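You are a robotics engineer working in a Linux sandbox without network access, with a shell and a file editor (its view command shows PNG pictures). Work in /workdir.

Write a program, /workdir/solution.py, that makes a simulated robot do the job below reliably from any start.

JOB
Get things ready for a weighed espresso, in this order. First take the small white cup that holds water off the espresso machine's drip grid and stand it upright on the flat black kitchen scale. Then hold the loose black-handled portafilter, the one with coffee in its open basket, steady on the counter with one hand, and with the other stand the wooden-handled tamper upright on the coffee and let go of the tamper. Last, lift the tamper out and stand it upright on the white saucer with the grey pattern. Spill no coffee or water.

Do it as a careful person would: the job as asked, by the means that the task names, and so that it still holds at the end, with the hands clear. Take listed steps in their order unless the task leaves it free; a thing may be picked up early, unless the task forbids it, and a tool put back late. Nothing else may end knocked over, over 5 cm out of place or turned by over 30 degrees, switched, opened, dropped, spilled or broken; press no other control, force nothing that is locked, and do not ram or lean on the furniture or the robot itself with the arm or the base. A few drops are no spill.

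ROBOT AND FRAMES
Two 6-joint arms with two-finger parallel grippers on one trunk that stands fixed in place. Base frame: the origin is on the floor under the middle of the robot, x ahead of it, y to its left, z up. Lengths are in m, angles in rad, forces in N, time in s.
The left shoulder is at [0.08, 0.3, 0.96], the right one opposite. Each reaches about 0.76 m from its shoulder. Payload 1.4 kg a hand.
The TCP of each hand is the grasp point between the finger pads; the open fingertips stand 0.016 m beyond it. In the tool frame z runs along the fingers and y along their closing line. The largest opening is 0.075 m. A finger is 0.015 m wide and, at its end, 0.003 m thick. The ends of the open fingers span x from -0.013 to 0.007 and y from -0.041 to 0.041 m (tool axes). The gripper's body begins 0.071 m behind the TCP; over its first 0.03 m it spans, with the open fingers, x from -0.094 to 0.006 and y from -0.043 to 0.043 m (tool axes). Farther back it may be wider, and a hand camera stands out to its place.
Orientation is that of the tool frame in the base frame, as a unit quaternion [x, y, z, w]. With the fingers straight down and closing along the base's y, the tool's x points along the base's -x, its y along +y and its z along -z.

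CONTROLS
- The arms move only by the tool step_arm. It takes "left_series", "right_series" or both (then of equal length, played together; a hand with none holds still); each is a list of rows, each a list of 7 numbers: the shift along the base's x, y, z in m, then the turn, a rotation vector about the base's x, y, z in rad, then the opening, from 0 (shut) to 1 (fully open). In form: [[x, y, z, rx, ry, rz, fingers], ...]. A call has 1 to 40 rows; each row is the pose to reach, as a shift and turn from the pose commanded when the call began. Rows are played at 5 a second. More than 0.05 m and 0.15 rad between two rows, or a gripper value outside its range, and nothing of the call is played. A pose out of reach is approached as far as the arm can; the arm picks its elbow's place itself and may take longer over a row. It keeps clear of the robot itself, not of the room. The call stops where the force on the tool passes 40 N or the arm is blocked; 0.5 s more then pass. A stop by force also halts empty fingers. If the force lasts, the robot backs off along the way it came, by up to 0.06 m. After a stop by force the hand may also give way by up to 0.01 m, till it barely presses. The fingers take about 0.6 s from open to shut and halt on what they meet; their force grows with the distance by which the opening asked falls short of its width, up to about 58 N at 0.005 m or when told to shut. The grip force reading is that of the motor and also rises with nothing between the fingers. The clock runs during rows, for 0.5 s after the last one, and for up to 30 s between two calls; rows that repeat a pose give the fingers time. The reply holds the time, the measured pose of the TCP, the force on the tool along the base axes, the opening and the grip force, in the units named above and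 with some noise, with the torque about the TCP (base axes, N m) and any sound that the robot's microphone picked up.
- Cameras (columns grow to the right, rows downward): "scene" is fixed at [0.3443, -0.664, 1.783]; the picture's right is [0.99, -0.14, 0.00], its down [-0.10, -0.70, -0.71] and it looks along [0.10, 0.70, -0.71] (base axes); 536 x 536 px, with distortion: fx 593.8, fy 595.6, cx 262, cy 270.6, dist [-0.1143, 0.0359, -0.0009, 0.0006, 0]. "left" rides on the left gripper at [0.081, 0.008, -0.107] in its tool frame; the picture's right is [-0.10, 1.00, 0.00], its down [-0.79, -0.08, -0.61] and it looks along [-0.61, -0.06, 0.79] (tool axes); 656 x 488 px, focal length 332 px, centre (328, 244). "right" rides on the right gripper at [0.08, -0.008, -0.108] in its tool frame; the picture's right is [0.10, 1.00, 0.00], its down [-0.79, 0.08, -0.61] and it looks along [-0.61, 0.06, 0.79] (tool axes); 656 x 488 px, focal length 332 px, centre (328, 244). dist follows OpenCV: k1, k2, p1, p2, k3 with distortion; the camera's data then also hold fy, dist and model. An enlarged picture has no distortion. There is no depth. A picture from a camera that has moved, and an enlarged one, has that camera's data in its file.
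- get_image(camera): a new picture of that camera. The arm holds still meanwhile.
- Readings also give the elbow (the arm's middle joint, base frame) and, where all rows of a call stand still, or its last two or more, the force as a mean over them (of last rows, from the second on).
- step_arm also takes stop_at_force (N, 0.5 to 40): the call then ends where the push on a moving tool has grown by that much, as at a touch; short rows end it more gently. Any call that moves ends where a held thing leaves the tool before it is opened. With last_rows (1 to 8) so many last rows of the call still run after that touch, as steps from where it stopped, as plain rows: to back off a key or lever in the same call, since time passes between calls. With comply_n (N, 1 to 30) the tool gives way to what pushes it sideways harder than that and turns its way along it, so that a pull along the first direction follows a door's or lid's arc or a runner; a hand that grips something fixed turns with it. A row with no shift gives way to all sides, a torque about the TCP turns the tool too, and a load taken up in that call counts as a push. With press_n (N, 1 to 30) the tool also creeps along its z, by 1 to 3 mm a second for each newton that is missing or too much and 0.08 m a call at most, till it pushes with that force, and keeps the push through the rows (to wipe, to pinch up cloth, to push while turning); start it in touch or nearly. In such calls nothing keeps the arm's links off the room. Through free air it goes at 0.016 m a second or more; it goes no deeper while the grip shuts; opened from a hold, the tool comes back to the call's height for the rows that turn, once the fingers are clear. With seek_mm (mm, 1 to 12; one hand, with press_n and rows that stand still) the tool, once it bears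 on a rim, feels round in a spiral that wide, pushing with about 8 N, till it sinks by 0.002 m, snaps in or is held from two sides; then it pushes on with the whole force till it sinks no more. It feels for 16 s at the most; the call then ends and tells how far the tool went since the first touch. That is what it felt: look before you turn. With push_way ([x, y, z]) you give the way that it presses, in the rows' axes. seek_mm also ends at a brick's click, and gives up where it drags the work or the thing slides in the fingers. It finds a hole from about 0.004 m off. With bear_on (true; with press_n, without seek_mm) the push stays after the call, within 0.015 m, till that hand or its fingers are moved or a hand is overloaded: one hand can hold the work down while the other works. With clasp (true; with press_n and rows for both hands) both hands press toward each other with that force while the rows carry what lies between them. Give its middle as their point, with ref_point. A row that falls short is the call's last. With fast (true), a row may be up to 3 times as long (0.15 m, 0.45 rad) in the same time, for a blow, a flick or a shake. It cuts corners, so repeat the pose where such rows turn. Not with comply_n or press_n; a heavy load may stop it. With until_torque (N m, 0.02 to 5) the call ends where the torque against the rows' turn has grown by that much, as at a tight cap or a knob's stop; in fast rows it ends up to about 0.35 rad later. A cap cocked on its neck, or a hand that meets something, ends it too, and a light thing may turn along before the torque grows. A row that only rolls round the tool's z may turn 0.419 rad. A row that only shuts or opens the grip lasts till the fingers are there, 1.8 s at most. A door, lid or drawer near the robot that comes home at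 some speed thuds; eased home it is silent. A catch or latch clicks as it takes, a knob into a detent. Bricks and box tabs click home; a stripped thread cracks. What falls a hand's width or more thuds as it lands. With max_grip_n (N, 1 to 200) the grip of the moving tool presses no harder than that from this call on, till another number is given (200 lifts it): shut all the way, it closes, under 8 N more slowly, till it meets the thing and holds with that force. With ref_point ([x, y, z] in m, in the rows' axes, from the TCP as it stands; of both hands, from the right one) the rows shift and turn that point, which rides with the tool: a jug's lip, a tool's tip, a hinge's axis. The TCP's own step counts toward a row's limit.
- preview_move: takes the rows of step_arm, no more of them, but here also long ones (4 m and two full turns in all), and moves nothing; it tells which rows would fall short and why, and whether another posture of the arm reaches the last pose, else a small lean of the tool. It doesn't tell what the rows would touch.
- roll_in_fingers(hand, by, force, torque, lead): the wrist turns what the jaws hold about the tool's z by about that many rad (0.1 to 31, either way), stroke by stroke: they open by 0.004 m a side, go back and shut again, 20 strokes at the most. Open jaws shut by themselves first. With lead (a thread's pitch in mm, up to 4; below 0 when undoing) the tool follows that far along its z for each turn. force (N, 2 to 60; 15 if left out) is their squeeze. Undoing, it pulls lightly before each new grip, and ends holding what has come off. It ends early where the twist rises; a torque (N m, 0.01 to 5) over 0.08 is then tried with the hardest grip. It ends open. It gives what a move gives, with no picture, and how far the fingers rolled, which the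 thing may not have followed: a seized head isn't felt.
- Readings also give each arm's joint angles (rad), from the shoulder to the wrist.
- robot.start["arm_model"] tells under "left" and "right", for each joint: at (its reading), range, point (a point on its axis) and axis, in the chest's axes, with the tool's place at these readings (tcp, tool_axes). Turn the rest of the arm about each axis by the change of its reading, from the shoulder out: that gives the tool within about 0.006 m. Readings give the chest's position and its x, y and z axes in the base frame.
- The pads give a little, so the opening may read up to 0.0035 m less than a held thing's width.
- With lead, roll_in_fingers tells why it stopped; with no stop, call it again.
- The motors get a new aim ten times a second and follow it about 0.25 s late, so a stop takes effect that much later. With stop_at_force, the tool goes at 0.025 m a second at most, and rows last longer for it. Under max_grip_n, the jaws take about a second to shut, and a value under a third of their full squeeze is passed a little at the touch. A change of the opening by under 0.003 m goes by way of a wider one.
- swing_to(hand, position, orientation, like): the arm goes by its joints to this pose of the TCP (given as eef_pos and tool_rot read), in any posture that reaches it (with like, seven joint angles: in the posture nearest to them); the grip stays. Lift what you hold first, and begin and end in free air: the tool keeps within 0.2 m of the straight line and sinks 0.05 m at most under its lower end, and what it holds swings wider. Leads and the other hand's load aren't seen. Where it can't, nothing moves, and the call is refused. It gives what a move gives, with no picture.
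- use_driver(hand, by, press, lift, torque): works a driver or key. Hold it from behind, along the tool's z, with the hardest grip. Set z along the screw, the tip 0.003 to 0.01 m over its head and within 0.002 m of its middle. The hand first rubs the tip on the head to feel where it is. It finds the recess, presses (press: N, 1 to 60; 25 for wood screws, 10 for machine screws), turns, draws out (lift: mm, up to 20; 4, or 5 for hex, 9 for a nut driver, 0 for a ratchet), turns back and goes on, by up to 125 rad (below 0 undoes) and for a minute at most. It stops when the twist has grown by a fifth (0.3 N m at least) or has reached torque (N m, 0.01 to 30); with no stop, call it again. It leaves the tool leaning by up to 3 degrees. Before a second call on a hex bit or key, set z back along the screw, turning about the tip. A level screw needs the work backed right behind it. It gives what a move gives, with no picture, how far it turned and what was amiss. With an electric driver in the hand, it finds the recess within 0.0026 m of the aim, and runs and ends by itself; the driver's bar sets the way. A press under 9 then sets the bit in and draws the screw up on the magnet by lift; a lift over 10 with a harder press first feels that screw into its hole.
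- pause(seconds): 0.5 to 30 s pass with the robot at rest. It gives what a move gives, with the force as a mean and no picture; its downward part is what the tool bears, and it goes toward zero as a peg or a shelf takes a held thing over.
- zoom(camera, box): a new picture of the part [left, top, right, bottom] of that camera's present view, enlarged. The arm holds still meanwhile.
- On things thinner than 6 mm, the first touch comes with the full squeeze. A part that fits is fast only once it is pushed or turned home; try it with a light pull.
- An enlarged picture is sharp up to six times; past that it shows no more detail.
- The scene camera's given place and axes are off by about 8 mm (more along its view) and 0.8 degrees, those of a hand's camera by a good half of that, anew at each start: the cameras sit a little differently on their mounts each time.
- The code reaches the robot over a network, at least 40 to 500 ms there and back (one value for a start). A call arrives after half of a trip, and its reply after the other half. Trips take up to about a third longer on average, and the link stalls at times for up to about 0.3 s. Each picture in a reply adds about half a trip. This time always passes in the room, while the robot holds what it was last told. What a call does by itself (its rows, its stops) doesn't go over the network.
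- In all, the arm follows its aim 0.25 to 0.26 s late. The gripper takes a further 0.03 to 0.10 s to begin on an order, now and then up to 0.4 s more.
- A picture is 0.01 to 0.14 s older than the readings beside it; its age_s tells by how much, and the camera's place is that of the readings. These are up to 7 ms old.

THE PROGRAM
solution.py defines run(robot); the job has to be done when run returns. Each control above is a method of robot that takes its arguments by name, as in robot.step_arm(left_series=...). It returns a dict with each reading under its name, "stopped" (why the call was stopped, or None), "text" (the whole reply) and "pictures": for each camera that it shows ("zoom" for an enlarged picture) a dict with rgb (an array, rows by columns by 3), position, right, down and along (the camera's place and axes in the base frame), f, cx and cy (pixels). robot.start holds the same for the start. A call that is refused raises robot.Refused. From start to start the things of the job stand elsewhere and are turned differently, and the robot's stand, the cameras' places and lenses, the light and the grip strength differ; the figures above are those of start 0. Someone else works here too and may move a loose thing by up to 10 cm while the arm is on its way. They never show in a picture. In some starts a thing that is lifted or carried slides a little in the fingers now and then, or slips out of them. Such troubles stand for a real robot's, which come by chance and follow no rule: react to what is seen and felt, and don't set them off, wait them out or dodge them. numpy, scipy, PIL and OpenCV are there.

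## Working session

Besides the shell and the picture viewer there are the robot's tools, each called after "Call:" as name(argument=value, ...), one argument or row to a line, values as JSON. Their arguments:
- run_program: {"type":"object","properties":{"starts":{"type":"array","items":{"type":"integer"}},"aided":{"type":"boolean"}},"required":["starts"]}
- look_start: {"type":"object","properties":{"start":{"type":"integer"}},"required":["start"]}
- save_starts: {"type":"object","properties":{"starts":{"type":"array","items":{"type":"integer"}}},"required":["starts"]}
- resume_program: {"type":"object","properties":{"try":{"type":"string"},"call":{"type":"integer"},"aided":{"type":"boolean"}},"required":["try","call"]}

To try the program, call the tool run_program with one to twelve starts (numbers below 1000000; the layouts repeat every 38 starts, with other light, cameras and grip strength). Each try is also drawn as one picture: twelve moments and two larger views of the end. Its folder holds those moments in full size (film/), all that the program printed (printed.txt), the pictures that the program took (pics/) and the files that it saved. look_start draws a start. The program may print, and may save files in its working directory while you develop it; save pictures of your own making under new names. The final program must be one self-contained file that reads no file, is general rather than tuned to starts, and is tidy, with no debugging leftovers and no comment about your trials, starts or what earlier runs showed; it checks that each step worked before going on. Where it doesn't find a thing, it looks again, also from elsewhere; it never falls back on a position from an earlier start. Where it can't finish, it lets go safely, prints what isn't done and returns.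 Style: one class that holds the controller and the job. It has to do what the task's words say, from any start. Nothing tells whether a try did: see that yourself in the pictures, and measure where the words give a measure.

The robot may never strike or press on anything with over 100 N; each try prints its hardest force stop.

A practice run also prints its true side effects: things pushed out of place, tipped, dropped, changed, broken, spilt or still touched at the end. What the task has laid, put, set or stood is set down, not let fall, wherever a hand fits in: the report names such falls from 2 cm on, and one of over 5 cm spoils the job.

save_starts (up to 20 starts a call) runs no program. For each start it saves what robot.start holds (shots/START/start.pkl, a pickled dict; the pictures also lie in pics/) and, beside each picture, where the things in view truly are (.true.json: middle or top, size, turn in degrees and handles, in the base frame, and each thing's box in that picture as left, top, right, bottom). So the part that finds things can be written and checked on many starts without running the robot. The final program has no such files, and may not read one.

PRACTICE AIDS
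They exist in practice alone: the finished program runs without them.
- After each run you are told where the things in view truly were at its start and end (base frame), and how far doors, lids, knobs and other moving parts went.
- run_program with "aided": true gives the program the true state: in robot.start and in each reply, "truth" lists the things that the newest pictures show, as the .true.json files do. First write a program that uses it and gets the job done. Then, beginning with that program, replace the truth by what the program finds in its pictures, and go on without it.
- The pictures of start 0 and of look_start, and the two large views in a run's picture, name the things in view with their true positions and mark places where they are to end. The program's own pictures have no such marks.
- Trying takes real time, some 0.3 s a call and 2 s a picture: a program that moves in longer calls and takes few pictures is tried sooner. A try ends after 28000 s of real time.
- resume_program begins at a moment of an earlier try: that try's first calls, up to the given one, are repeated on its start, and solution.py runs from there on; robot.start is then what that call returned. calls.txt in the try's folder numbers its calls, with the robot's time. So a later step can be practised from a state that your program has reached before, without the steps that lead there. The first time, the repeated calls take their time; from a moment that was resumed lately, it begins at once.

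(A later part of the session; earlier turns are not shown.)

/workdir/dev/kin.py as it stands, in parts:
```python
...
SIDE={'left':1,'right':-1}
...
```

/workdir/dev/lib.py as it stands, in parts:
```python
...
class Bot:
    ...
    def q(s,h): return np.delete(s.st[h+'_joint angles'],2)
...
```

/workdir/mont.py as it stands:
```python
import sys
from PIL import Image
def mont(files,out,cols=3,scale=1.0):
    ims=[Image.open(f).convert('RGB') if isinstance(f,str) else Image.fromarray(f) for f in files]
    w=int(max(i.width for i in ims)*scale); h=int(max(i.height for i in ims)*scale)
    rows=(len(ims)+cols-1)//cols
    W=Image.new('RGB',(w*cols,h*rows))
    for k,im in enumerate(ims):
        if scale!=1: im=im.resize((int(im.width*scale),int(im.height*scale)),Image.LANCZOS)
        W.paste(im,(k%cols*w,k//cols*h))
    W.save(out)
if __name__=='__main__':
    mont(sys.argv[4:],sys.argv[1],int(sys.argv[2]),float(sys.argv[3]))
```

View /tmp/a.png

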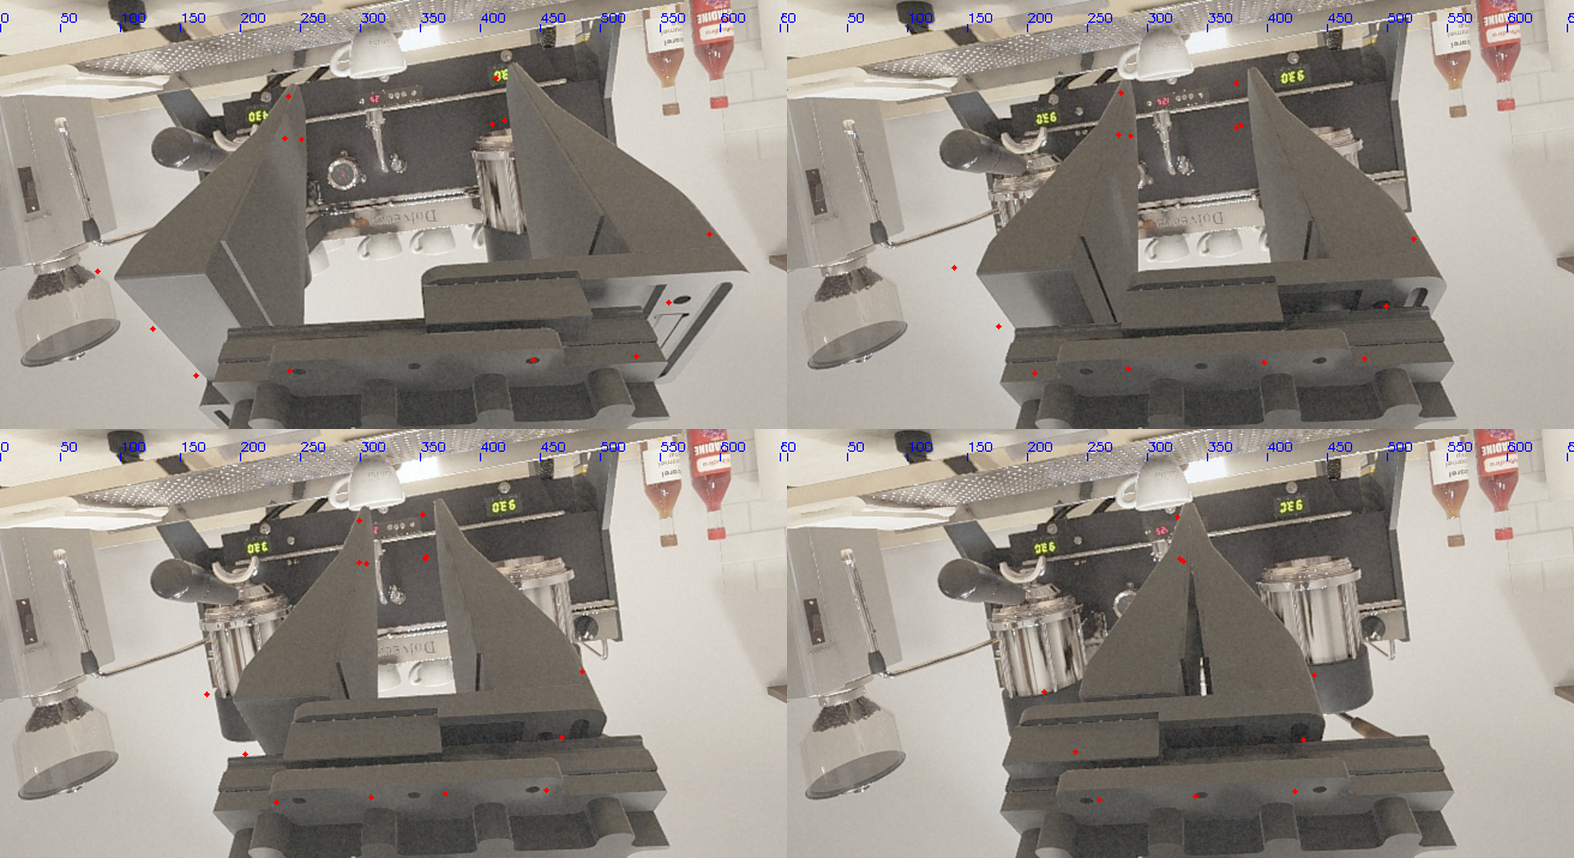

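```bash
cd /workdir; cat > /tmp/t.py <<'E'
import sys; sys.path.insert(0,'/workdir/dev'); sys.path.insert(0,'/workdir')
import pickle,cv2
from mont import mont
from lib import *
A={h:[] for h in SIDE}; ims={h:[] for h in SIDE}
for i in range(38):
    s=pickle.load(open(f'/workdir/shots/{i}/start.pkl','rb'))
    for h in SIDE:
        p=np.array(s[h+'_eef_pos']); M=Rot.from_quat(s[h+'_tool_rot']).as_matrix(); q=s['pictures'][h]
        A[h].append(np.r_[M.T@(q['position']-p),M.T@q['right'],M.T@q['along']]); ims[h].append(q['rgb'])
for h in SIDE: print(np.mean(A[h],0),np.std(A[h],0),sep='\n')
mont([ims['right'][i] for i in (1,2,3,17,33,20)]+[ims['left'][i] for i in (1,2,3,17,33,20)],'/tmp/a.png',4,.6)
E
python3 /tmp/t.py
```

```text
[ 0.0797  0.0079 -0.1083 -0.0979  0.9952 -0.0003 -0.6089 -0.0597  0.791 ]
[0.001  0.001  0.0003 0.0011 0.0001 0.001  0.0009 0.001  0.0007]
[ 0.0797 -0.0078 -0.1086  0.0975  0.9952 -0.0001 -0.6091  0.0598  0.7909]
[0.0004 0.0004 0.0002 0.0012 0.0001 0.0013 0.001  0.0011 0.0007]
```

View /tmp/a.png

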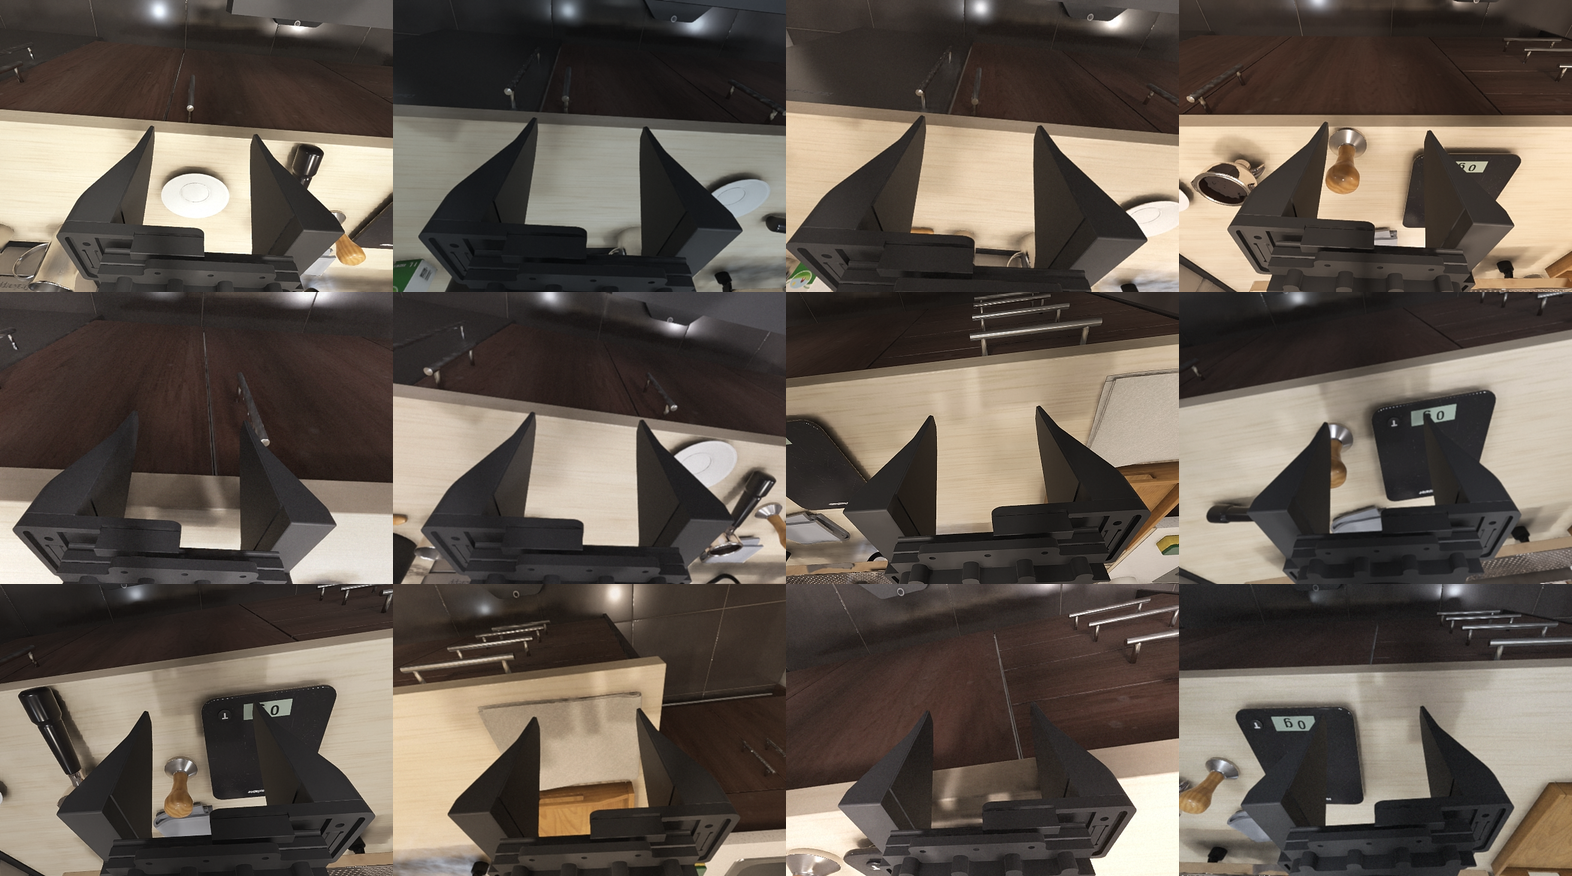

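```bash
cd /workdir; cat > dev/vis.py <<'E'
import numpy as np, cv2
from scipy.spatial.transform import Rotation as Rot
from scipy.ndimage import gaussian_filter1d, maximum_filter1d
def unit(v): return v/np.linalg.norm(v,axis=-1,keepdims=True)
def make_view(p):
    return dict(eye=np.array(p['position'],float),axes=np.array([p['right'],p['down'],p['along']],float),f=np.array([p['f'],p.get('fy',p['f'])]),
                c=np.array([p['cx'],p['cy']]),dist=np.array(p.get('dist',[0]*5),float),img=cv2.GaussianBlur(p['rgb'].astype(np.float32),(0,0),.7),rgb=p['rgb'])
def project(v,P):
    d=(P-v['eye'])@v['axes'].T; xy=d[...,:2]/np.maximum(d[...,2:],1e-3)
    if v['dist'].any():
        k1,k2,p1,p2,k3=v['dist']; x,y=xy[...,0],xy[...,1]; r2=np.minimum(x*x+y*y,1.5)
        s=1+r2*(k1+r2*(k2+r2*k3)); xy=np.stack([x*s+2*p1*x*y+p2*(r2+2*x*x),y*s+p1*(r2+2*y*y)+2*p2*x*y],-1)
    return xy*v['f']+v['c']-.5
def ray(v,uv):
    xy=(np.asarray(uv,float)+.5-v['c'])/v['f']
    if v['dist'].any(): xy=cv2.undistortPoints(xy.reshape(-1,1,2),np.eye(3),v['dist']).reshape(xy.shape)
    return np.concatenate([xy,np.ones_like(xy[...,:1])],-1)@v['axes']
def sample(img,uv):
    m=uv.reshape(-1,2).astype(np.float32); n=len(m); w=1024
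    m=np.resize(m,((n+w-1)//w,w,2))
    out=cv2.remap(img,m,None,cv2.INTER_LINEAR,borderMode=cv2.BORDER_REPLICATE)
    return out.reshape(-1,*img.shape[2:])[:n].reshape(*uv.shape[:-1],*img.shape[2:])
def inside(v,uv,m=2):
    h,w=v['img'].shape[:2]
    return (uv[...,0]>m)&(uv[...,0]<w-1-m)&(uv[...,1]>m)&(uv[...,1]<h-1-m)
def edge_profiles(v,uv,n,sign,reach):
    s=np.arange(-reach-1,reach+2); t=n[:,::-1]*[1,-1]
    c=sum(sample(v['img'],uv[:,None]+s[None,:,None]*n[:,None]+k*t[:,None]) for k in(-1.2,0,1.2))/3
    g=(c[:,:-2]-c[:,2:])/(12+.1*(c[:,:-2]+c[:,2:]).mean(-1,keepdims=True)/2)
    lum=g.mean(-1); mag=np.sqrt(lum**2+4*((g-lum[...,None])**2).mean(-1))
    return np.where(sign[:,None]*lum<0,0,mag)
def fit(v,edges,x0,sigma,search,rng=np.random.default_rng(0),reach=None):
    """edges(x)->(P,N,sign,J) with J (n,3,k); sigma prior; search = half range"""
    x=np.array(x0,float); x0=x.copy(); sigma=np.array(sigma,float); search=np.array(search,float)
    for shrink in (1,.3,.1,0,0,0):
        P,N,sign,J=edges(x)
        uv=project(v,P); n=unit(project(v,P+1e-4*N)-uv); ok=inside(v,uv)
        if ok.sum()<12: return x,0.,None
        P,uv,n,sign,J=P[ok],uv[ok],n[ok],sign[ok],J[ok]
        A=np.stack([((project(v,P+1e-5*J[...,k])-uv)*n).sum(1)/1e-5 for k in range(len(x))],1)
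        if shrink:
            D=rng.uniform(-1,1,(6000,len(x)))*search*shrink; D[0]=0
            S=D@A.T; reach=int(np.clip(np.percentile(np.abs(S),97),4,90))
            g=edge_profiles(v,uv,n,sign,reach); g=g/(g+.5); w=max(.8,reach/14)
            g=gaussian_filter1d(maximum_filter1d(g,2*int(w)+1,axis=1),w,axis=1); g-=g.mean(1,keepdims=True)*.5
            i=np.rint(S).astype(int)+reach
            sc=np.where((i>=0)&(i<=2*reach),g[np.arange(len(g)),np.clip(i,0,2*reach)],0).mean(1)-.004*(((x+D-x0)/sigma)**2).sum(1)
            x=x+D[sc.argmax()]
        else:
            reach=4; g=edge_profiles(v,uv,n,sign,reach); s=np.arange(-reach,reach+1)
            peak=(g[:,1:-1]>=g[:,:-2])&(g[:,1:-1]>g[:,2:])
            i=(np.sqrt(g[:,1:-1])*peak*np.exp(-s[1:-1]**2/12)).argmax(1)+1; r=np.arange(len(g))
            a,b,c=g[r,i-1],g[r,i],g[r,i+1]; off=s[i]+np.clip(.5*(a-c)/np.minimum(a-2*b+c,-1e-6),-.5,.5)
            w0=peak[r,i-1]*b**2/(b**2+.3**2); d=np.zeros(len(x))
            for _ in range(5):
                w=w0/(1+((off-A@d)/.8)**2); H=(A.T*w)@A/4+np.diag(sigma**-2.)
                d=np.linalg.solve(H,(A.T*w)@off/4-(x-x0)/sigma**2)
            x=x+d
    res=off-A@d; good=(w0>.4)&(np.abs(res)<1.3)
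    return x,good.mean(),dict(uv=uv+n*(A@d)[:,None],good=good,cov=np.linalg.inv(H),res=res,w=w0,P=P,n=n,A=A)
def draw(v,info,img=None):
    im=np.ascontiguousarray((255*(v['rgb']/255.)**.7).astype(np.uint8)) if img is None else img
    if info:
        for (a,b),g in zip(info['uv'],info['good']): cv2.circle(im,(int(round(a*8)),int(round(b*8))),8,(0,255,0) if g else (255,0,0),-1,cv2.LINE_AA,3)
    return im
E
cat > /tmp/t.py <<'E'
import sys; sys.path.insert(0,'/workdir/dev'); sys.path.insert(0,'/workdir')
import pickle,cv2
from mont import mont
from lib import *
from vis import *
def nominal(h):
    s=SIDE[h]; r=unit(np.array([-.0977*s,.9952,0])); a=np.array([-.609,-.0598*s,.791]); a=unit(a-r*(a@r))
    return np.array([.08,.008*s,-.1085]),np.array([r,np.cross(a,r),a])
V=[]
for i in range(38):
    s=pickle.load(open(f'/workdir/shots/{i}/start.pkl','rb'))
    for h in SIDE:
        v=make_view(s['pictures'][h]); v['eye'],v['axes']=nominal(h); V.append((i,h,v))
v=V[1][2]; g=v['img'].mean(2)
def edge_at(row,u0,u1):
    d=np.abs(np.diff(g[row,u0:u1])); k=d.argmax(); w=d[max(0,k-1):k+2]; return u0+.5+(np.arange(max(0,k-1),k+2)*w).sum()/w.sum()
outer=[(edge_at(r,20,int(236-(r-190)*.3)),r) for r in (196,210,225,240,260,280,296,310,330,355)]
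inner=[(edge_at(r,225,255),r) for r in (196,210,225,250,290,330,355)]
W=.0375
def model(off):
    v2=dict(v,eye=v['eye']+off); d=ray(v2,np.array(outer)); O=v2['eye']+d*((.0065-v2['eye'][0])/d[:,:1])
    d=ray(v2,np.array(inner)); I=v2['eye']+d*((-W-v2['eye'][1])/d[:,1:2])
    f=lambda P:P*[1,-1,1]-[0,W,0]
    return f(O),f(I)
def edges_for(O,I):
    Ps=[];Ns=[]
    for s in(1,-1):
        for L,out in((O,1),(I,-1)):
            L=(L+[0,W,0])*[1,s,1]
            for a,b in zip(L[:-1],L[1:]):
                for t in (.125,.375,.625,.875): Ps.append(a+(b-a)*t); Ns.append((b-a,s*out))
    P=np.array(Ps); T=np.array([n[0] for n in Ns]); sg=np.array([n[1] for n in Ns])
    N=unit(np.cross(T,P-[.08,0,-.1085])); N*=np.sign(N[:,1]*sg)[:,None]
    return lambda x:(P-x,N,-np.ones(len(P)),np.tile(-np.eye(3),(len(P),1,1)))
off=np.zeros(3)
for it in range(5):
    O,I=model(off); E=edges_for(O,I)
    res=[fit(w,E,np.zeros(3),[.006]*3,[.012]*3) for _,_,w in V]
    X=np.array([r[0] for r in res]); Q=np.array([r[1] for r in res]); ok=Q>.5
    print(off*1e3,'own',X[1]*1e3,Q[1],'mean',X[ok].mean(0)*1e3,'L',X[::2][ok[::2]].mean(0)*1e3,'sd',X[ok].std(0)*1e3,ok.sum(),np.median(Q))
    off=X[1]-X[ok].mean(0)
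print(O*1e3,I*1e3,sep='\n')
mont([draw(V[k][2],res[k][2])[150:] for k in (0,1,2,3,4,5)],'/tmp/a.png',3,.8)
E
python3 /tmp/t.py
```

```text
[0. 0. 0.] own [-5.5845 -2.2533  9.5579] 0.7 mean [ 2.2056 -0.0012  5.5398] L [3.2689 0.0483 4.0043] sd [4.2718 3.0701 4.3416] 66 0.6134180790960453
[-7.7902 -2.2521  4.0181] own [-7.5289 -2.092   3.8476] 0.8083333333333333 mean [-0.1422 -0.2382  0.7475] L [ 0.5174 -0.6069  0.2699] sd [4.1002 2.8694 4.4119] 74 0.7375
[-7.3867 -1.8538  3.1001] own [-7.8272 -2.1064  3.9391] 0.8333333333333334 mean [-0.5788 -0.2346  1.0659] L [ 0.0095 -0.5584  0.6712] sd [4.0926 2.8532 4.3603] 74 0.75
[-7.2484 -1.8718  2.8732] own [-7.6491 -2.1101  3.5941] 0.8416666666666667 mean [-0.4058 -0.2327  0.7722] L [ 0.1831 -0.5493  0.3787] sd [4.0981 2.8555 4.365 ] 74 0.75
[-7.2433 -1.8774  2.8219] own [-7.633  -2.1099  3.5217] 0.8333333333333334 mean [-0.3867 -0.2351  0.6977] L [ 0.2016 -0.5531  0.307 ] sd [4.0989 2.856  4.3475] 74 0.75
[[  6.5      3.9468   5.0291]
 [  6.5      5.7402  -5.236 ]
 [  6.5      7.799  -14.8983]
 [  6.5     11.3307 -23.5885]
 [  6.5     15.4685 -33.5814]
 [  6.5     19.0299 -42.1111]
 [  6.5     21.558  -48.0864]
 [  6.5     22.6916 -52.7228]
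 [  6.5     22.9553 -58.576 ]
 [  6.5     22.9319 -64.9729]]
[[ 14.7835   0.      -8.8116]
 [ -4.8451   0.      13.7558]
 [ -9.3218   0.       9.0874]
 [-16.9073   0.       1.7695]
 [-25.9263   0.     -12.4609]
 [-33.2862   0.     -26.2688]
 [-40.8575   0.     -32.0278]]
```

View /tmp/a.png

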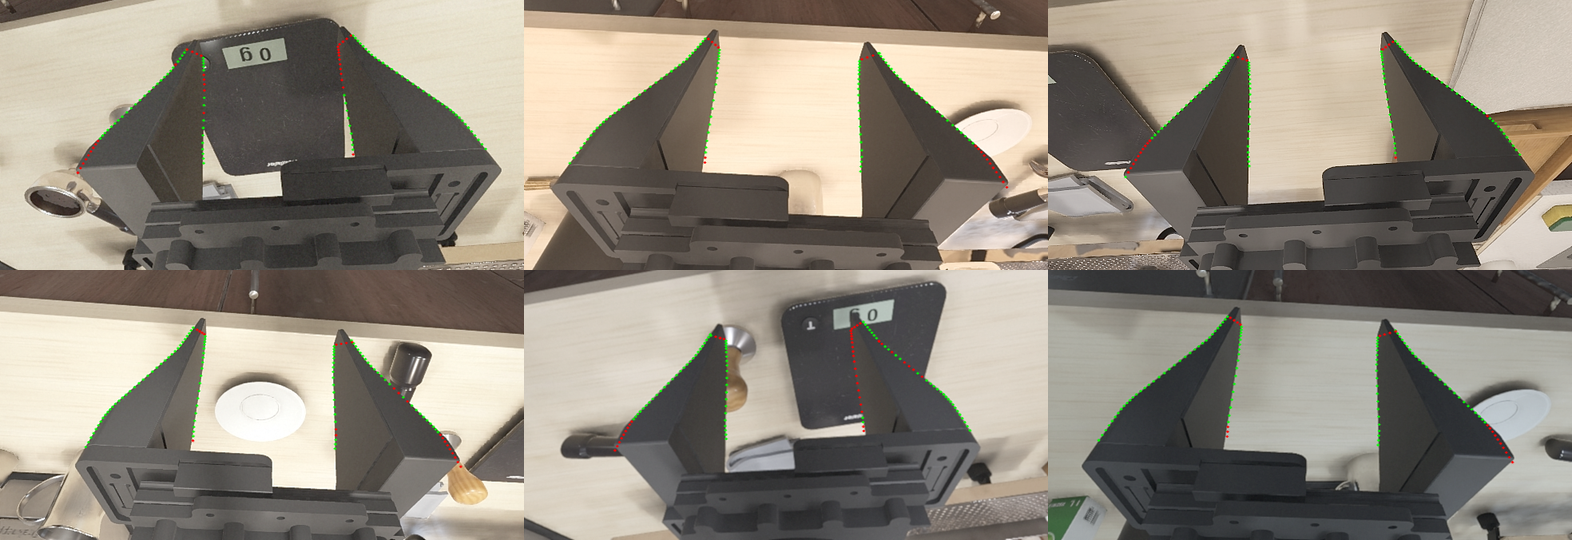

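```bash
cd /workdir; cat >> dev/vis.py <<'E'
def nominal(h):
    s={'left':1,'right':-1}[h]; r=unit(np.array([-.0977*s,.9952,0])); a=np.array([-.609,-.0598*s,.791]); a=unit(a-r*(a@r))
    return np.array([.08,.008*s,-.1085]),np.array([r,np.cross(a,r),a])
def finger_edges(F,W,eye=np.array([.08,0,-.1085])):
    L=np.array(F)/1000+[0,W,0]; t=np.array([.125,.375,.625,.875])[None,:,None]
    P=(L[:-1,None]*(1-t)+L[1:,None]*t).reshape(-1,3); T=np.repeat(np.diff(L,axis=0),4,0)
    N=unit(np.cross(P-eye,T)); N*=np.sign(N[0,1])
    P=np.r_[P,P*[1,-1,1]]; N=np.r_[N,N*[1,-1,1]]
    return lambda x:(P-x,N,-np.ones(len(P)),np.tile(-np.eye(3),(len(P),1,1)))
E
cat > /tmp/t.py <<'E'
import sys; sys.path.insert(0,'/workdir/dev'); sys.path.insert(0,'/workdir')
import pickle,cv2
from mont import mont
from lib import *
from vis import *
V=[]
for i in range(38):
    s=pickle.load(open(f'/workdir/shots/{i}/start.pkl','rb'))
    for h in SIDE:
        v=make_view(s['pictures'][h]); v['eye'],v['axes']=nominal(h); V.append((i,h,v))
R=pickle.load(open('/workdir/runs/007_start0/rec.pkl','rb'))
F=np.array([[6.5,22.7,-52.7],[6.5,21.5,-48],[6.5,15.5,-33.6],[6.5,11.3,-23.6],[6.5,7.8,-14.9],[6.5,5.7,-5.2],[6.5,3.9,5],[6.5,2.9,14],[3,0,16],[-4.8,0,13.7],[-9.3,0,9.1],[-16.9,0,1.8],[-25.9,0,-12.5],[-33.3,0,-26.3]])
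for it in range(6):
    E=finger_edges(F,.0375)
    res=[fit(w,E,np.zeros(3),[.006]*3,[.012]*3) for _,_,w in V]
    X=np.array([r[0] for r in res]); Q=np.array([r[1] for r in res]); ok=Q>.55
    print('mean',X[ok].mean(0)*1e3,'sd',X[ok].std(0)*1e3,ok.sum(),np.median(Q),X[0]*1e3)
    rows=[];rhs=[]
    for k in np.flatnonzero(ok):
        v=V[k][2]; inf=res[k][2]
        if len(inf['uv'])!=8*(len(F)-1): continue
        uv0=project(v,E(X[k])[0]); cols=[]
        for j in range(len(F)):
            G=F.copy(); G[j]+= [0,.1,0] if j<7 else [0,0,.1] if j<9 else [-.07,0,.07]
            cols.append(((project(v,finger_edges(G,.0375)(X[k])[0])-uv0)*inf['n']).sum(1))
        G=F.copy(); G[7,1]+=.1; cols.append(((project(v,finger_edges(G,.0375)(X[k])[0])-uv0)*inf['n']).sum(1))
        w=inf['w']/(1+inf['res']**2/2); rows.append(np.array(cols).T*w[:,None]); rhs.append((inf['res']+inf['A']@(X[ok].mean(0)*(it<3)))*w)
    A=np.vstack(rows); d=np.linalg.solve(A.T@A+.05*np.eye(A.shape[1]),A.T@np.concatenate(rhs))
    for j in range(len(F)): F[j]+=d[j]*np.array([0,.1,0] if j<7 else [0,0,.1] if j<9 else [-.07,0,.07])
    F[7,1]+=.1*d[-1]
print(np.round(F,1).tolist()); print(np.sort(Q)[:10])
out=[]
for r in R[7:]:
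    v=make_view(r['pic']); v['eye'],v['axes']=nominal('left'); x,q,inf=fit(v,finger_edges(F,r['st']['left_gripper_width']/2),np.zeros(3),[.006]*3,[.012]*3); print(x*1e3,q)
k=4; im=draw(V[k+1][2],res[k+1][2]); im2=draw(V[k+3][2],res[k+3][2])
mont([im[170:330,130:530],im2[170:330,130:530]],'/tmp/a.png',2,2)
E
python3 /tmp/t.py
```

```text
mean [-0.3637 -0.219   0.6264] sd [4.1468 2.8645 4.4517] 73 0.8269230769230769 [-5.2299 -4.4122 -2.4557]
mean [ 0.0814 -0.2359 -0.0842] sd [4.1679 2.8676 4.4078] 74 0.8557692307692307 [-4.8836 -4.3833 -3.0338]
mean [ 0.009  -0.2344 -0.0527] sd [4.1639 2.8668 4.4063] 74 0.8605769230769231 [-4.9797 -4.3844 -2.8975]
mean [ 0.049  -0.2588 -0.0976] sd [4.1556 2.8557 4.4033] 75 0.8605769230769231 [-5.0085 -4.3863 -2.794 ]
mean [ 0.0397 -0.2579 -0.0858] sd [4.1545 2.8558 4.4009] 75 0.8605769230769231 [-5.039  -4.3896 -2.6622]
mean [ 0.0333 -0.2579 -0.0762] sd [4.1573 2.8552 4.4049] 75 0.8557692307692308 [-5.0659 -4.3897 -2.6017]
[[6.5, 23.2, -52.7], [6.5, 21.7, -48.0], [6.5, 15.7, -33.6], [6.5, 11.5, -23.6], [6.5, 7.7, -14.9], [6.5, 5.6, -5.2], [6.5, 4.0, 5.0], [6.5, 2.0, 14.8], [3.0, 0.0, 14.7], [-4.4, 0.0, 13.3], [-8.9, 0.0, 8.7], [-16.0, 0.0, 0.9], [-25.3, 0.0, -13.1], [-33.5, 0.0, -26.1]]
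[0.4712 0.5769 0.6058 0.625  0.6346 0.6442 0.6538 0.6635 0.6731 0.6827]
[-4.7394 -4.1719 -2.8328] 0.5384615384615384
[-5.7055 -4.3132 -1.1061] 0.5096153846153846
[-5.9978 -4.4638 -0.3649] 0.5288461538461539
[-6.5723 -2.5791 -1.201 ] 0.3557692307692308
```

View /tmp/a.png

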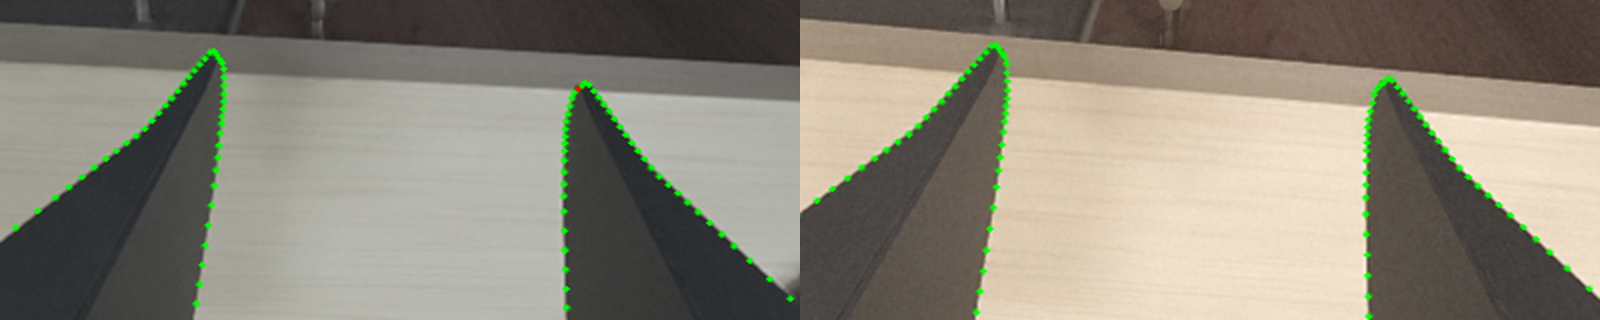

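```bash
cd /workdir; cat >> dev/vis.py <<'E'
def lathe(profile,rings,eye,step=.002):
    """profile (mm) runs from the foot outward, up and back in; rings {vertex: sign}; eye in the thing's frame"""
    pr=np.array(profile,float)/1000; d=np.hypot(*eye[:2]); az=np.arctan2(eye[1],eye[0])
    seg=np.diff(pr,axis=0); nrm=unit(seg[:,::-1]*[1,-1])
    ring=lambda r,z,a: np.stack(np.broadcast_arrays(r*np.cos(a+az),r*np.sin(a+az),z),-1)
    P=[];N=[];S=[]
    for i,(n,a,s) in enumerate(zip(nrm,pr,seg)):
        c=(n[0]*a[0]-n[1]*(eye[2]-a[1]))/(n[0]*d+1e-12)
        if abs(c)<1 and n[0]>0:
            k=max(1,int(round(np.hypot(*s)/step))); q=a+s*((np.arange(k)+.5)/k)[:,None]
            for t in(np.arccos(c),-np.arccos(c)): P.append(ring(q[:,0],q[:,1],t)); N.append(np.tile(ring(*n,t),(k,1))); S.append(np.zeros(k))
        if i==0 or a[0]<1e-3: continue
        k=int(2*np.pi*a[0]/step); t=(np.arange(k)+.5)*2*np.pi/k; p=ring(*a,t); to=unit(eye-p)
        n0,n1=ring(*nrm[i-1],t),ring(*n,t); f0,f1=(n0*to).sum(1),(n1*to).sum(1)
        convex=seg[i-1,0]*s[1]-seg[i-1,1]*s[0]>0
        rim=(f0*f1<0)&convex; keep=rim|((f0>.05)&(f1>.05)&(i in rings))
        m=unit(np.cross(ring(1,0,t+np.pi/2),to)); way=np.where(rim[:,None],n0+n1,ring(*unit(s),t)); m*=np.sign((m*way).sum(1))[:,None]
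        P.append(p[keep]); N.append(m[keep]); S.append(np.full(keep.sum(),rings.get(i,0)))
    P,N,S=map(np.concatenate,(P,N,S))
    ok=~hidden(profile,P+N*4e-4,eye)
    return P[ok],N[ok],S[ok]
def hidden(profile,P,eye,start=.002):
    mask=np.zeros((700,320),np.uint8); cv2.fillPoly(mask,[np.rint(np.array(profile)*4+[0,240]).astype(np.int32)],1); mask[:,-1]=0; mask[[0,-1]]=0
    Q=P[:,None]+unit(eye-P)[:,None]*np.arange(start,.13,.0015)[:,None]
    return mask[np.clip(Q[...,2]*4000+240.5,0,699).astype(int),np.clip(np.hypot(Q[...,0],Q[...,1])*4000+.5,0,319).astype(int)].any(1)
def lathe_model(v,profile,rings,step=.002,pivot=0.,keep=None):
    def edges(x):
        R=Rot.from_rotvec([x[3],x[4],0]).as_matrix(); c=np.array([0,0,pivot])
        P,N,S=lathe(profile,rings,R.T@(v['eye']-x[:3])+c,step)
        if keep is not None: k=keep(P); P,N,S=P[k],N[k],S[k]
        Q=(P-c)@R.T; J=np.concatenate([np.tile(np.eye(3),(len(P),1,1)),np.stack([np.cross(a,Q) for a in np.eye(3)[:2]],-1)],-1)
        return Q+x[:3],N@R.T,S,J
    return edges
E
cat > /tmp/t.py <<'E'
import sys; sys.path.insert(0,'/workdir/dev'); sys.path.insert(0,'/workdir')
import pickle,cv2,json,time
from PIL import Image
from mont import mont
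from lib import *
from vis import *
def load(f):
    p=json.load(open(f+'.json')); p['rgb']=np.array(Image.open(f+'.png').convert('RGB')); return make_view(p)
R6=pickle.load(open('/workdir/runs/006_start0/rec.pkl','rb')); Z6=[make_view(r['pic']) for r in R6 if r['box']]
R7=pickle.load(open('/workdir/runs/007_start0/rec.pkl','rb')); Z7=[make_view(r['pic']) for r in R7 if r['box']]
S=lambda s,k: load(f'/workdir/runs/004_start{s}/pics/00{k}_zoom')
TAMPER=[(0,0),(28.5,0),(28.5,5.5),(12.5,17),(11.8,20),(11.8,32),(14.5,48),(19.5,62),(21,69),(20.5,76),(17,82),(9,85.5),(0,86)]
CUP=[(0,0),(14,0),(15,4),(19,8),(24,15),(27.5,24),(29.8,35),(31.3,51),(30.5,53),(28.8,52),(27,30),(15,8),(0,6)]
SAUCER=[(0,0),(25,0),(59,14),(59.5,15.5),(58,16),(25,6),(0,5)]
BASKET=[(0,-35),(25,-35),(35,-24),(35,-1),(34,0),(29.5,0),(29.5,-17),(0,-17)]
jobs=[(TAMPER,{2:0},[(Z6[0],(.452,.105,.905)),(S(0,3),(.452,.105,.905)),(S(5,3),(.346,.039,.905)),(S(10,3),(.406,.141,.905))],.04),
 (CUP,{},[(Z7[3],(.7735,.2474,1.005)),(Z7[4],(.7735,.2474,1.005)),(S(0,1),(.7735,.2474,1.005)),(S(5,1),(.7735,.1474,1.005))],.03),
 (BASKET,{5:1},[(Z6[2],(.51,-.002,.973)),(S(0,2),(.51,-.002,.973)),(S(5,2),(.518,-.105,.973))],0),
 (SAUCER,{},[(Z6[5],(.446,-.167,.905))],0)]
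out=[]
for pr,rings,views,piv in jobs:
    for v,p in views:
        t=time.time(); x0=np.r_[np.add(p,[0,0,piv]),0,0]; E=lathe_model(v,pr,rings,pivot=piv)
        x,q,inf=fit(v,E,x0,[.03]*3+[.07]*2,[.025]*3+[.05]*2); x,q,inf=fit(v,E,x,[.03]*3+[.07]*2,[.004]*3+[.05]*2)
        print((x-x0)[:3]*1e3,np.degrees(x[3:]),'%.2f %.1fs'%(q,time.time()-t))
        im=draw(v,inf); c=inf['uv'].mean(0); r=np.abs(inf['uv']-c).max()*1.15
        out.append(cv2.warpAffine(im,np.array([[200/r,0,200-200/r*c[0]],[0,200/r,200-200/r*c[1]]]),(400,400)))
mont(out,'/tmp/a.png',4)
E
python3 /tmp/t.py
```

```text
[3.2853 5.8279 9.8085] [-1.9034 -1.3267] 0.69 1.0s
[12.6902 11.5186  3.1447] [0.3678 0.0105] 0.76 0.6s
[-0.4692  2.0096 26.1234] [0.1139 0.3176] 0.72 0.7s
[12.2006  1.6468 -2.6749] [ 0.2191 -0.5832] 0.75 0.6s
[ -8.0982  -8.4845 -10.4122] [-1.0793 -2.5904] 0.40 0.5s
[33.1375 -3.2829  2.1848] [-2.8667 -0.6828] 0.39 0.7s
[ 7.7188 -0.9052 10.6599] [-0.428   0.6714] 0.85 0.7s
[-11.9773 -16.1668  -0.2868] [-1.4701  1.7011] 0.47 0.5s
[  3.3905 -10.6525  -0.1064] [-3.4916 -2.9576] 0.64 0.5s
[ 13.8871  21.083  -12.4478] [ 1.227  -3.1207] 0.74 0.4s
[ 9.6527 11.68    5.7965] [ 1.8886 -0.2443] 0.65 0.4s
[-4.2659 -6.2258  3.5974] [-2.0966 -0.3997] 1.00 0.3s
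```

View /tmp/a.png

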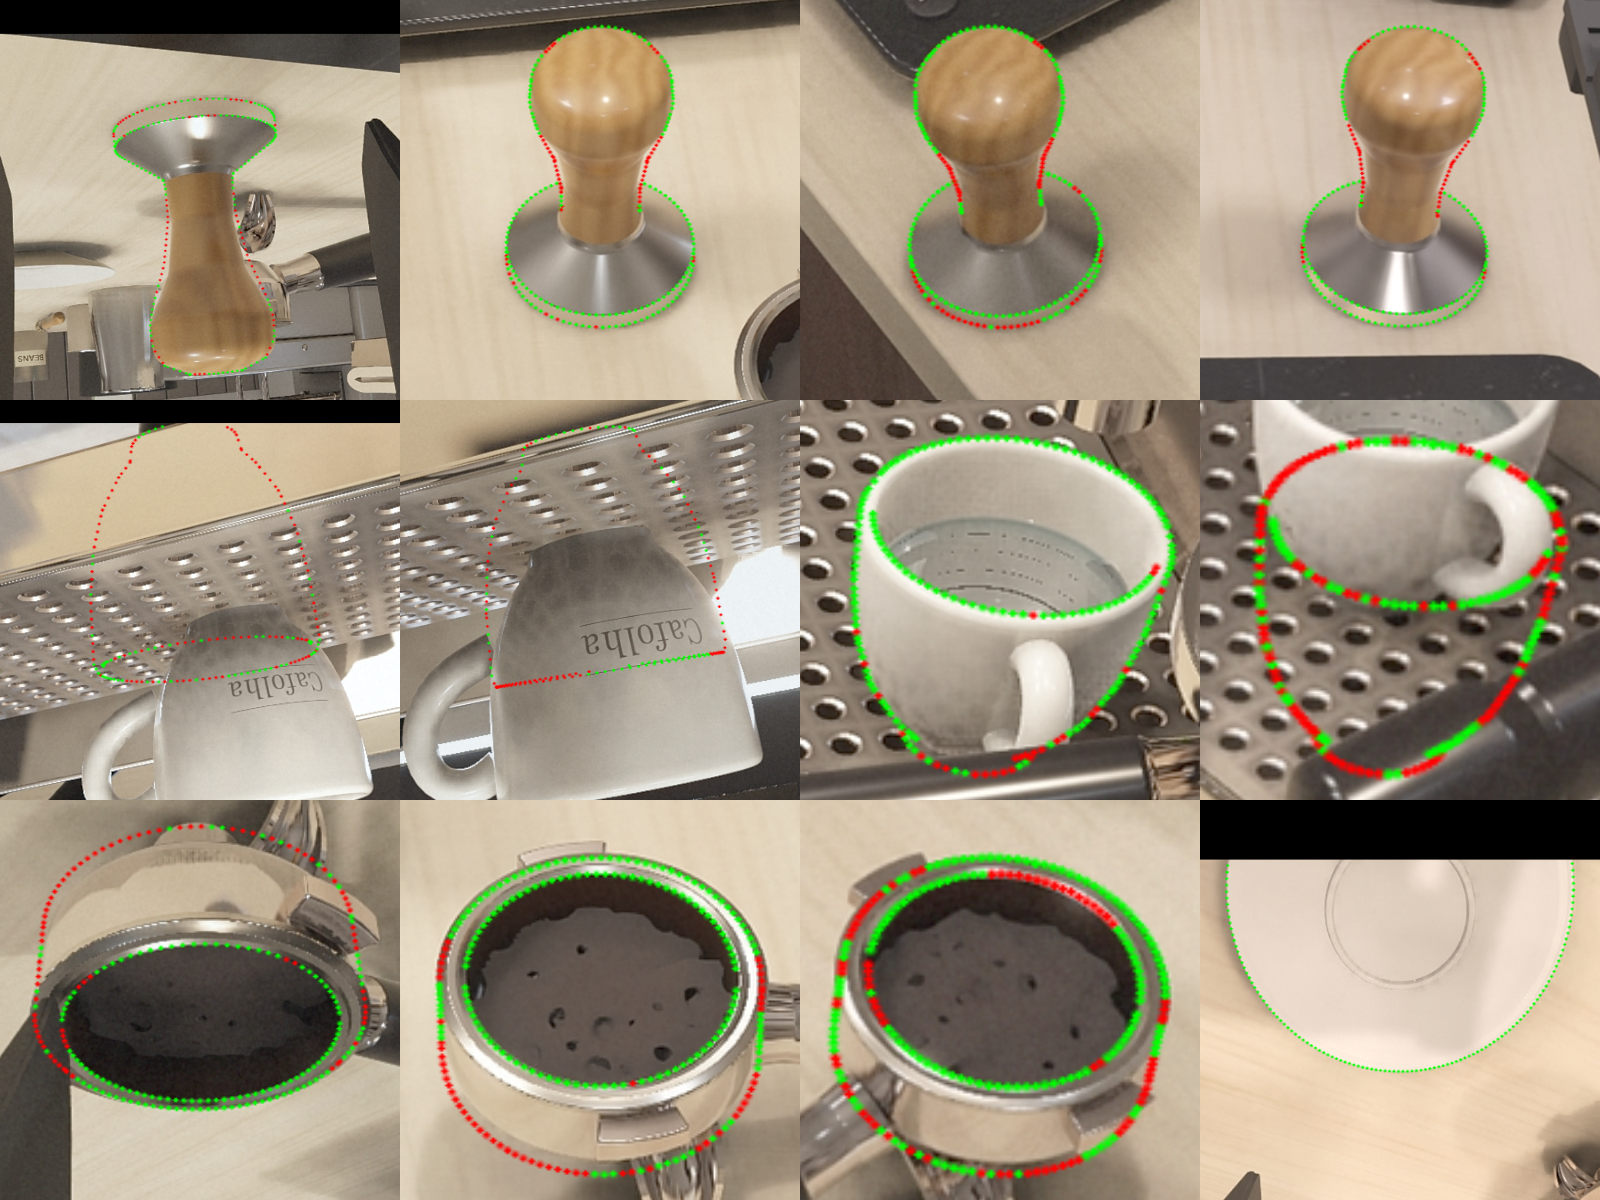

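```bash
cd /workdir; cat > /tmp/t2.py <<'E'
exec(open('/tmp/t.py').read().split('jobs=')[0])
def half(v):
    return dict(v,img=cv2.GaussianBlur(cv2.resize(v['rgb'],None,fx=.5,fy=.5,interpolation=cv2.INTER_AREA).astype(np.float32),(0,0),.6),rgb=cv2.resize(v['rgb'],None,fx=.5,fy=.5,interpolation=cv2.INTER_AREA),f=v['f']/2,c=v['c']/2)
def at(v,uv,p): # point on pixel ray at the depth of p
    return v['eye']+ray(v,uv)*((np.array(p)-v['eye'])@v['axes'][2])
TAMPER=[(0,0),(28.5,0),(28.5,5.5),(12.5,17),(11.5,20),(11.3,30),(12,40),(13.5,48),(16,55),(19,62),(20.6,67),(20.8,72),(19.8,77),(17,81.5),(13,84),(8,85.5),(0,86)]
jobs={'TAMPER':(TAMPER,{2:0},[(Z6[0],(.455,.111,.915)),(S(0,3),(.465,.116,.908)),(S(5,3),(.346,.041,.931)),(S(10,3),(.418,.143,.902))],.04,[0,1,2,-1]),
 'CUP':(CUP,{},[(Z7[3],at(Z7[3],(350,315),(.7735,.2474,1.035))-[0,0,.03]),(Z7[4],at(Z7[4],(360,335),(.7735,.2474,1.035))-[0,0,.03]),(S(0,1),(.781,.2465,1.016))],.03,[0,1,7,-1,-2,-3]),
}
out=[]
for name,(pr,rings,views,piv,fixed) in jobs.items():
    pr=np.array(pr,float); X=[np.r_[np.add(p,[0,0,piv]),0,0] for v,p in views]; views=[half(v) for v,p in views]
    for it in range(7):
        rows=[];rhs=[];Q=[];infs=[]
        for k,v in enumerate(views):
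            E=lathe_model(v,pr,rings,step=.001,pivot=piv)
            X[k],q,inf=fit(v,E,X[k],[.03]*3+[.07]*2,[.008 if it==0 else .001]*3+[.05 if it==0 else .01]*2); Q.append(q); infs.append(inf)
            R=Rot.from_rotvec([*X[k][3:],0]).as_matrix(); L=((inf['P']-X[k][:3])@R+[0,0,piv])*1e3; rz=np.c_[np.hypot(L[:,0],L[:,1]),L[:,2]]
            a,s=pr[:-1],np.diff(pr,axis=0); t=np.clip(((rz[:,None]-a)*s).sum(-1)/(s*s).sum(-1),0,1); j=np.linalg.norm(rz[:,None]-a-t[...,None]*s,axis=-1).argmin(1); t=t[np.arange(len(j)),j]
            B=np.zeros((len(j),len(pr))); B[np.arange(len(j)),j]=1-t; B[np.arange(len(j)),j+1]=t
            mm=np.linalg.norm(X[k][:3]-v['eye'])/v['f'][0]*1e3; w=inf['w']/(1+inf['res']**2/4)
            rows.append(B*w[:,None]); rhs.append(inf['res']*mm*w)
        A=np.vstack(rows); A[:,fixed]=0; d=np.linalg.solve(A.T@A+1*np.eye(len(pr)),A.T@np.concatenate(rhs))
        n=unit(np.diff(pr,axis=0)[:,::-1]*[1,-1]); n=unit(np.r_[n[:1],n[1:]+n[:-1],n[-1:]]); pr+=n*d[:,None]
    print(name,np.round(pr,1).tolist(),np.round(Q,2)); print(np.array(X))
    for v,inf in zip(views,infs):
        im=draw(v,inf); c=inf['uv'].mean(0); r=np.abs(inf['uv']-c).max()*1.4
        out.append(cv2.warpAffine(im,np.array([[200/r,0,200-200/r*c[0]],[0,200/r,200-200/r*c[1]]]),(400,400)))
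mont(out,'/tmp/a.png',4)
E
python3 /tmp/t2.py
```

```text
TAMPER [[0.0, 0.0], [28.5, 0.0], [28.5, 5.5], [12.5, 17.0], [12.0, 20.1], [10.3, 30.0], [11.2, 40.1], [12.5, 48.3], [14.9, 55.5], [18.9, 62.1], [20.9, 67.0], [20.7, 72.0], [20.4, 77.2], [17.1, 81.7], [12.7, 83.4], [8.0, 85.6], [0.0, 86.0]] [0.85 0.85 0.83 0.97]
[[ 0.4547  0.1118  0.955  -0.0306 -0.0201]
 [ 0.4646  0.1163  0.9483  0.0047  0.0011]
 [ 0.3448  0.0395  0.9729  0.0033  0.0059]
 [ 0.4179  0.1412  0.9411  0.0096 -0.0113]]
CUP [[0.0, 0.0], [14.0, 0.0], [14.9, 4.1], [18.8, 8.1], [24.2, 14.9], [27.4, 24.0], [30.0, 35.0], [31.3, 51.0], [30.5, 52.9], [28.3, 52.3], [27.0, 30.0], [15.0, 8.0], [0.0, 6.0]] [0.91 0.87 0.87]
[[ 0.7687  0.2499  1.0664 -0.0809  0.0395]
 [ 0.7671  0.2505  1.0628 -0.0997 -0.0889]
 [ 0.7812  0.2467  1.0456  0.0062  0.0089]]
```

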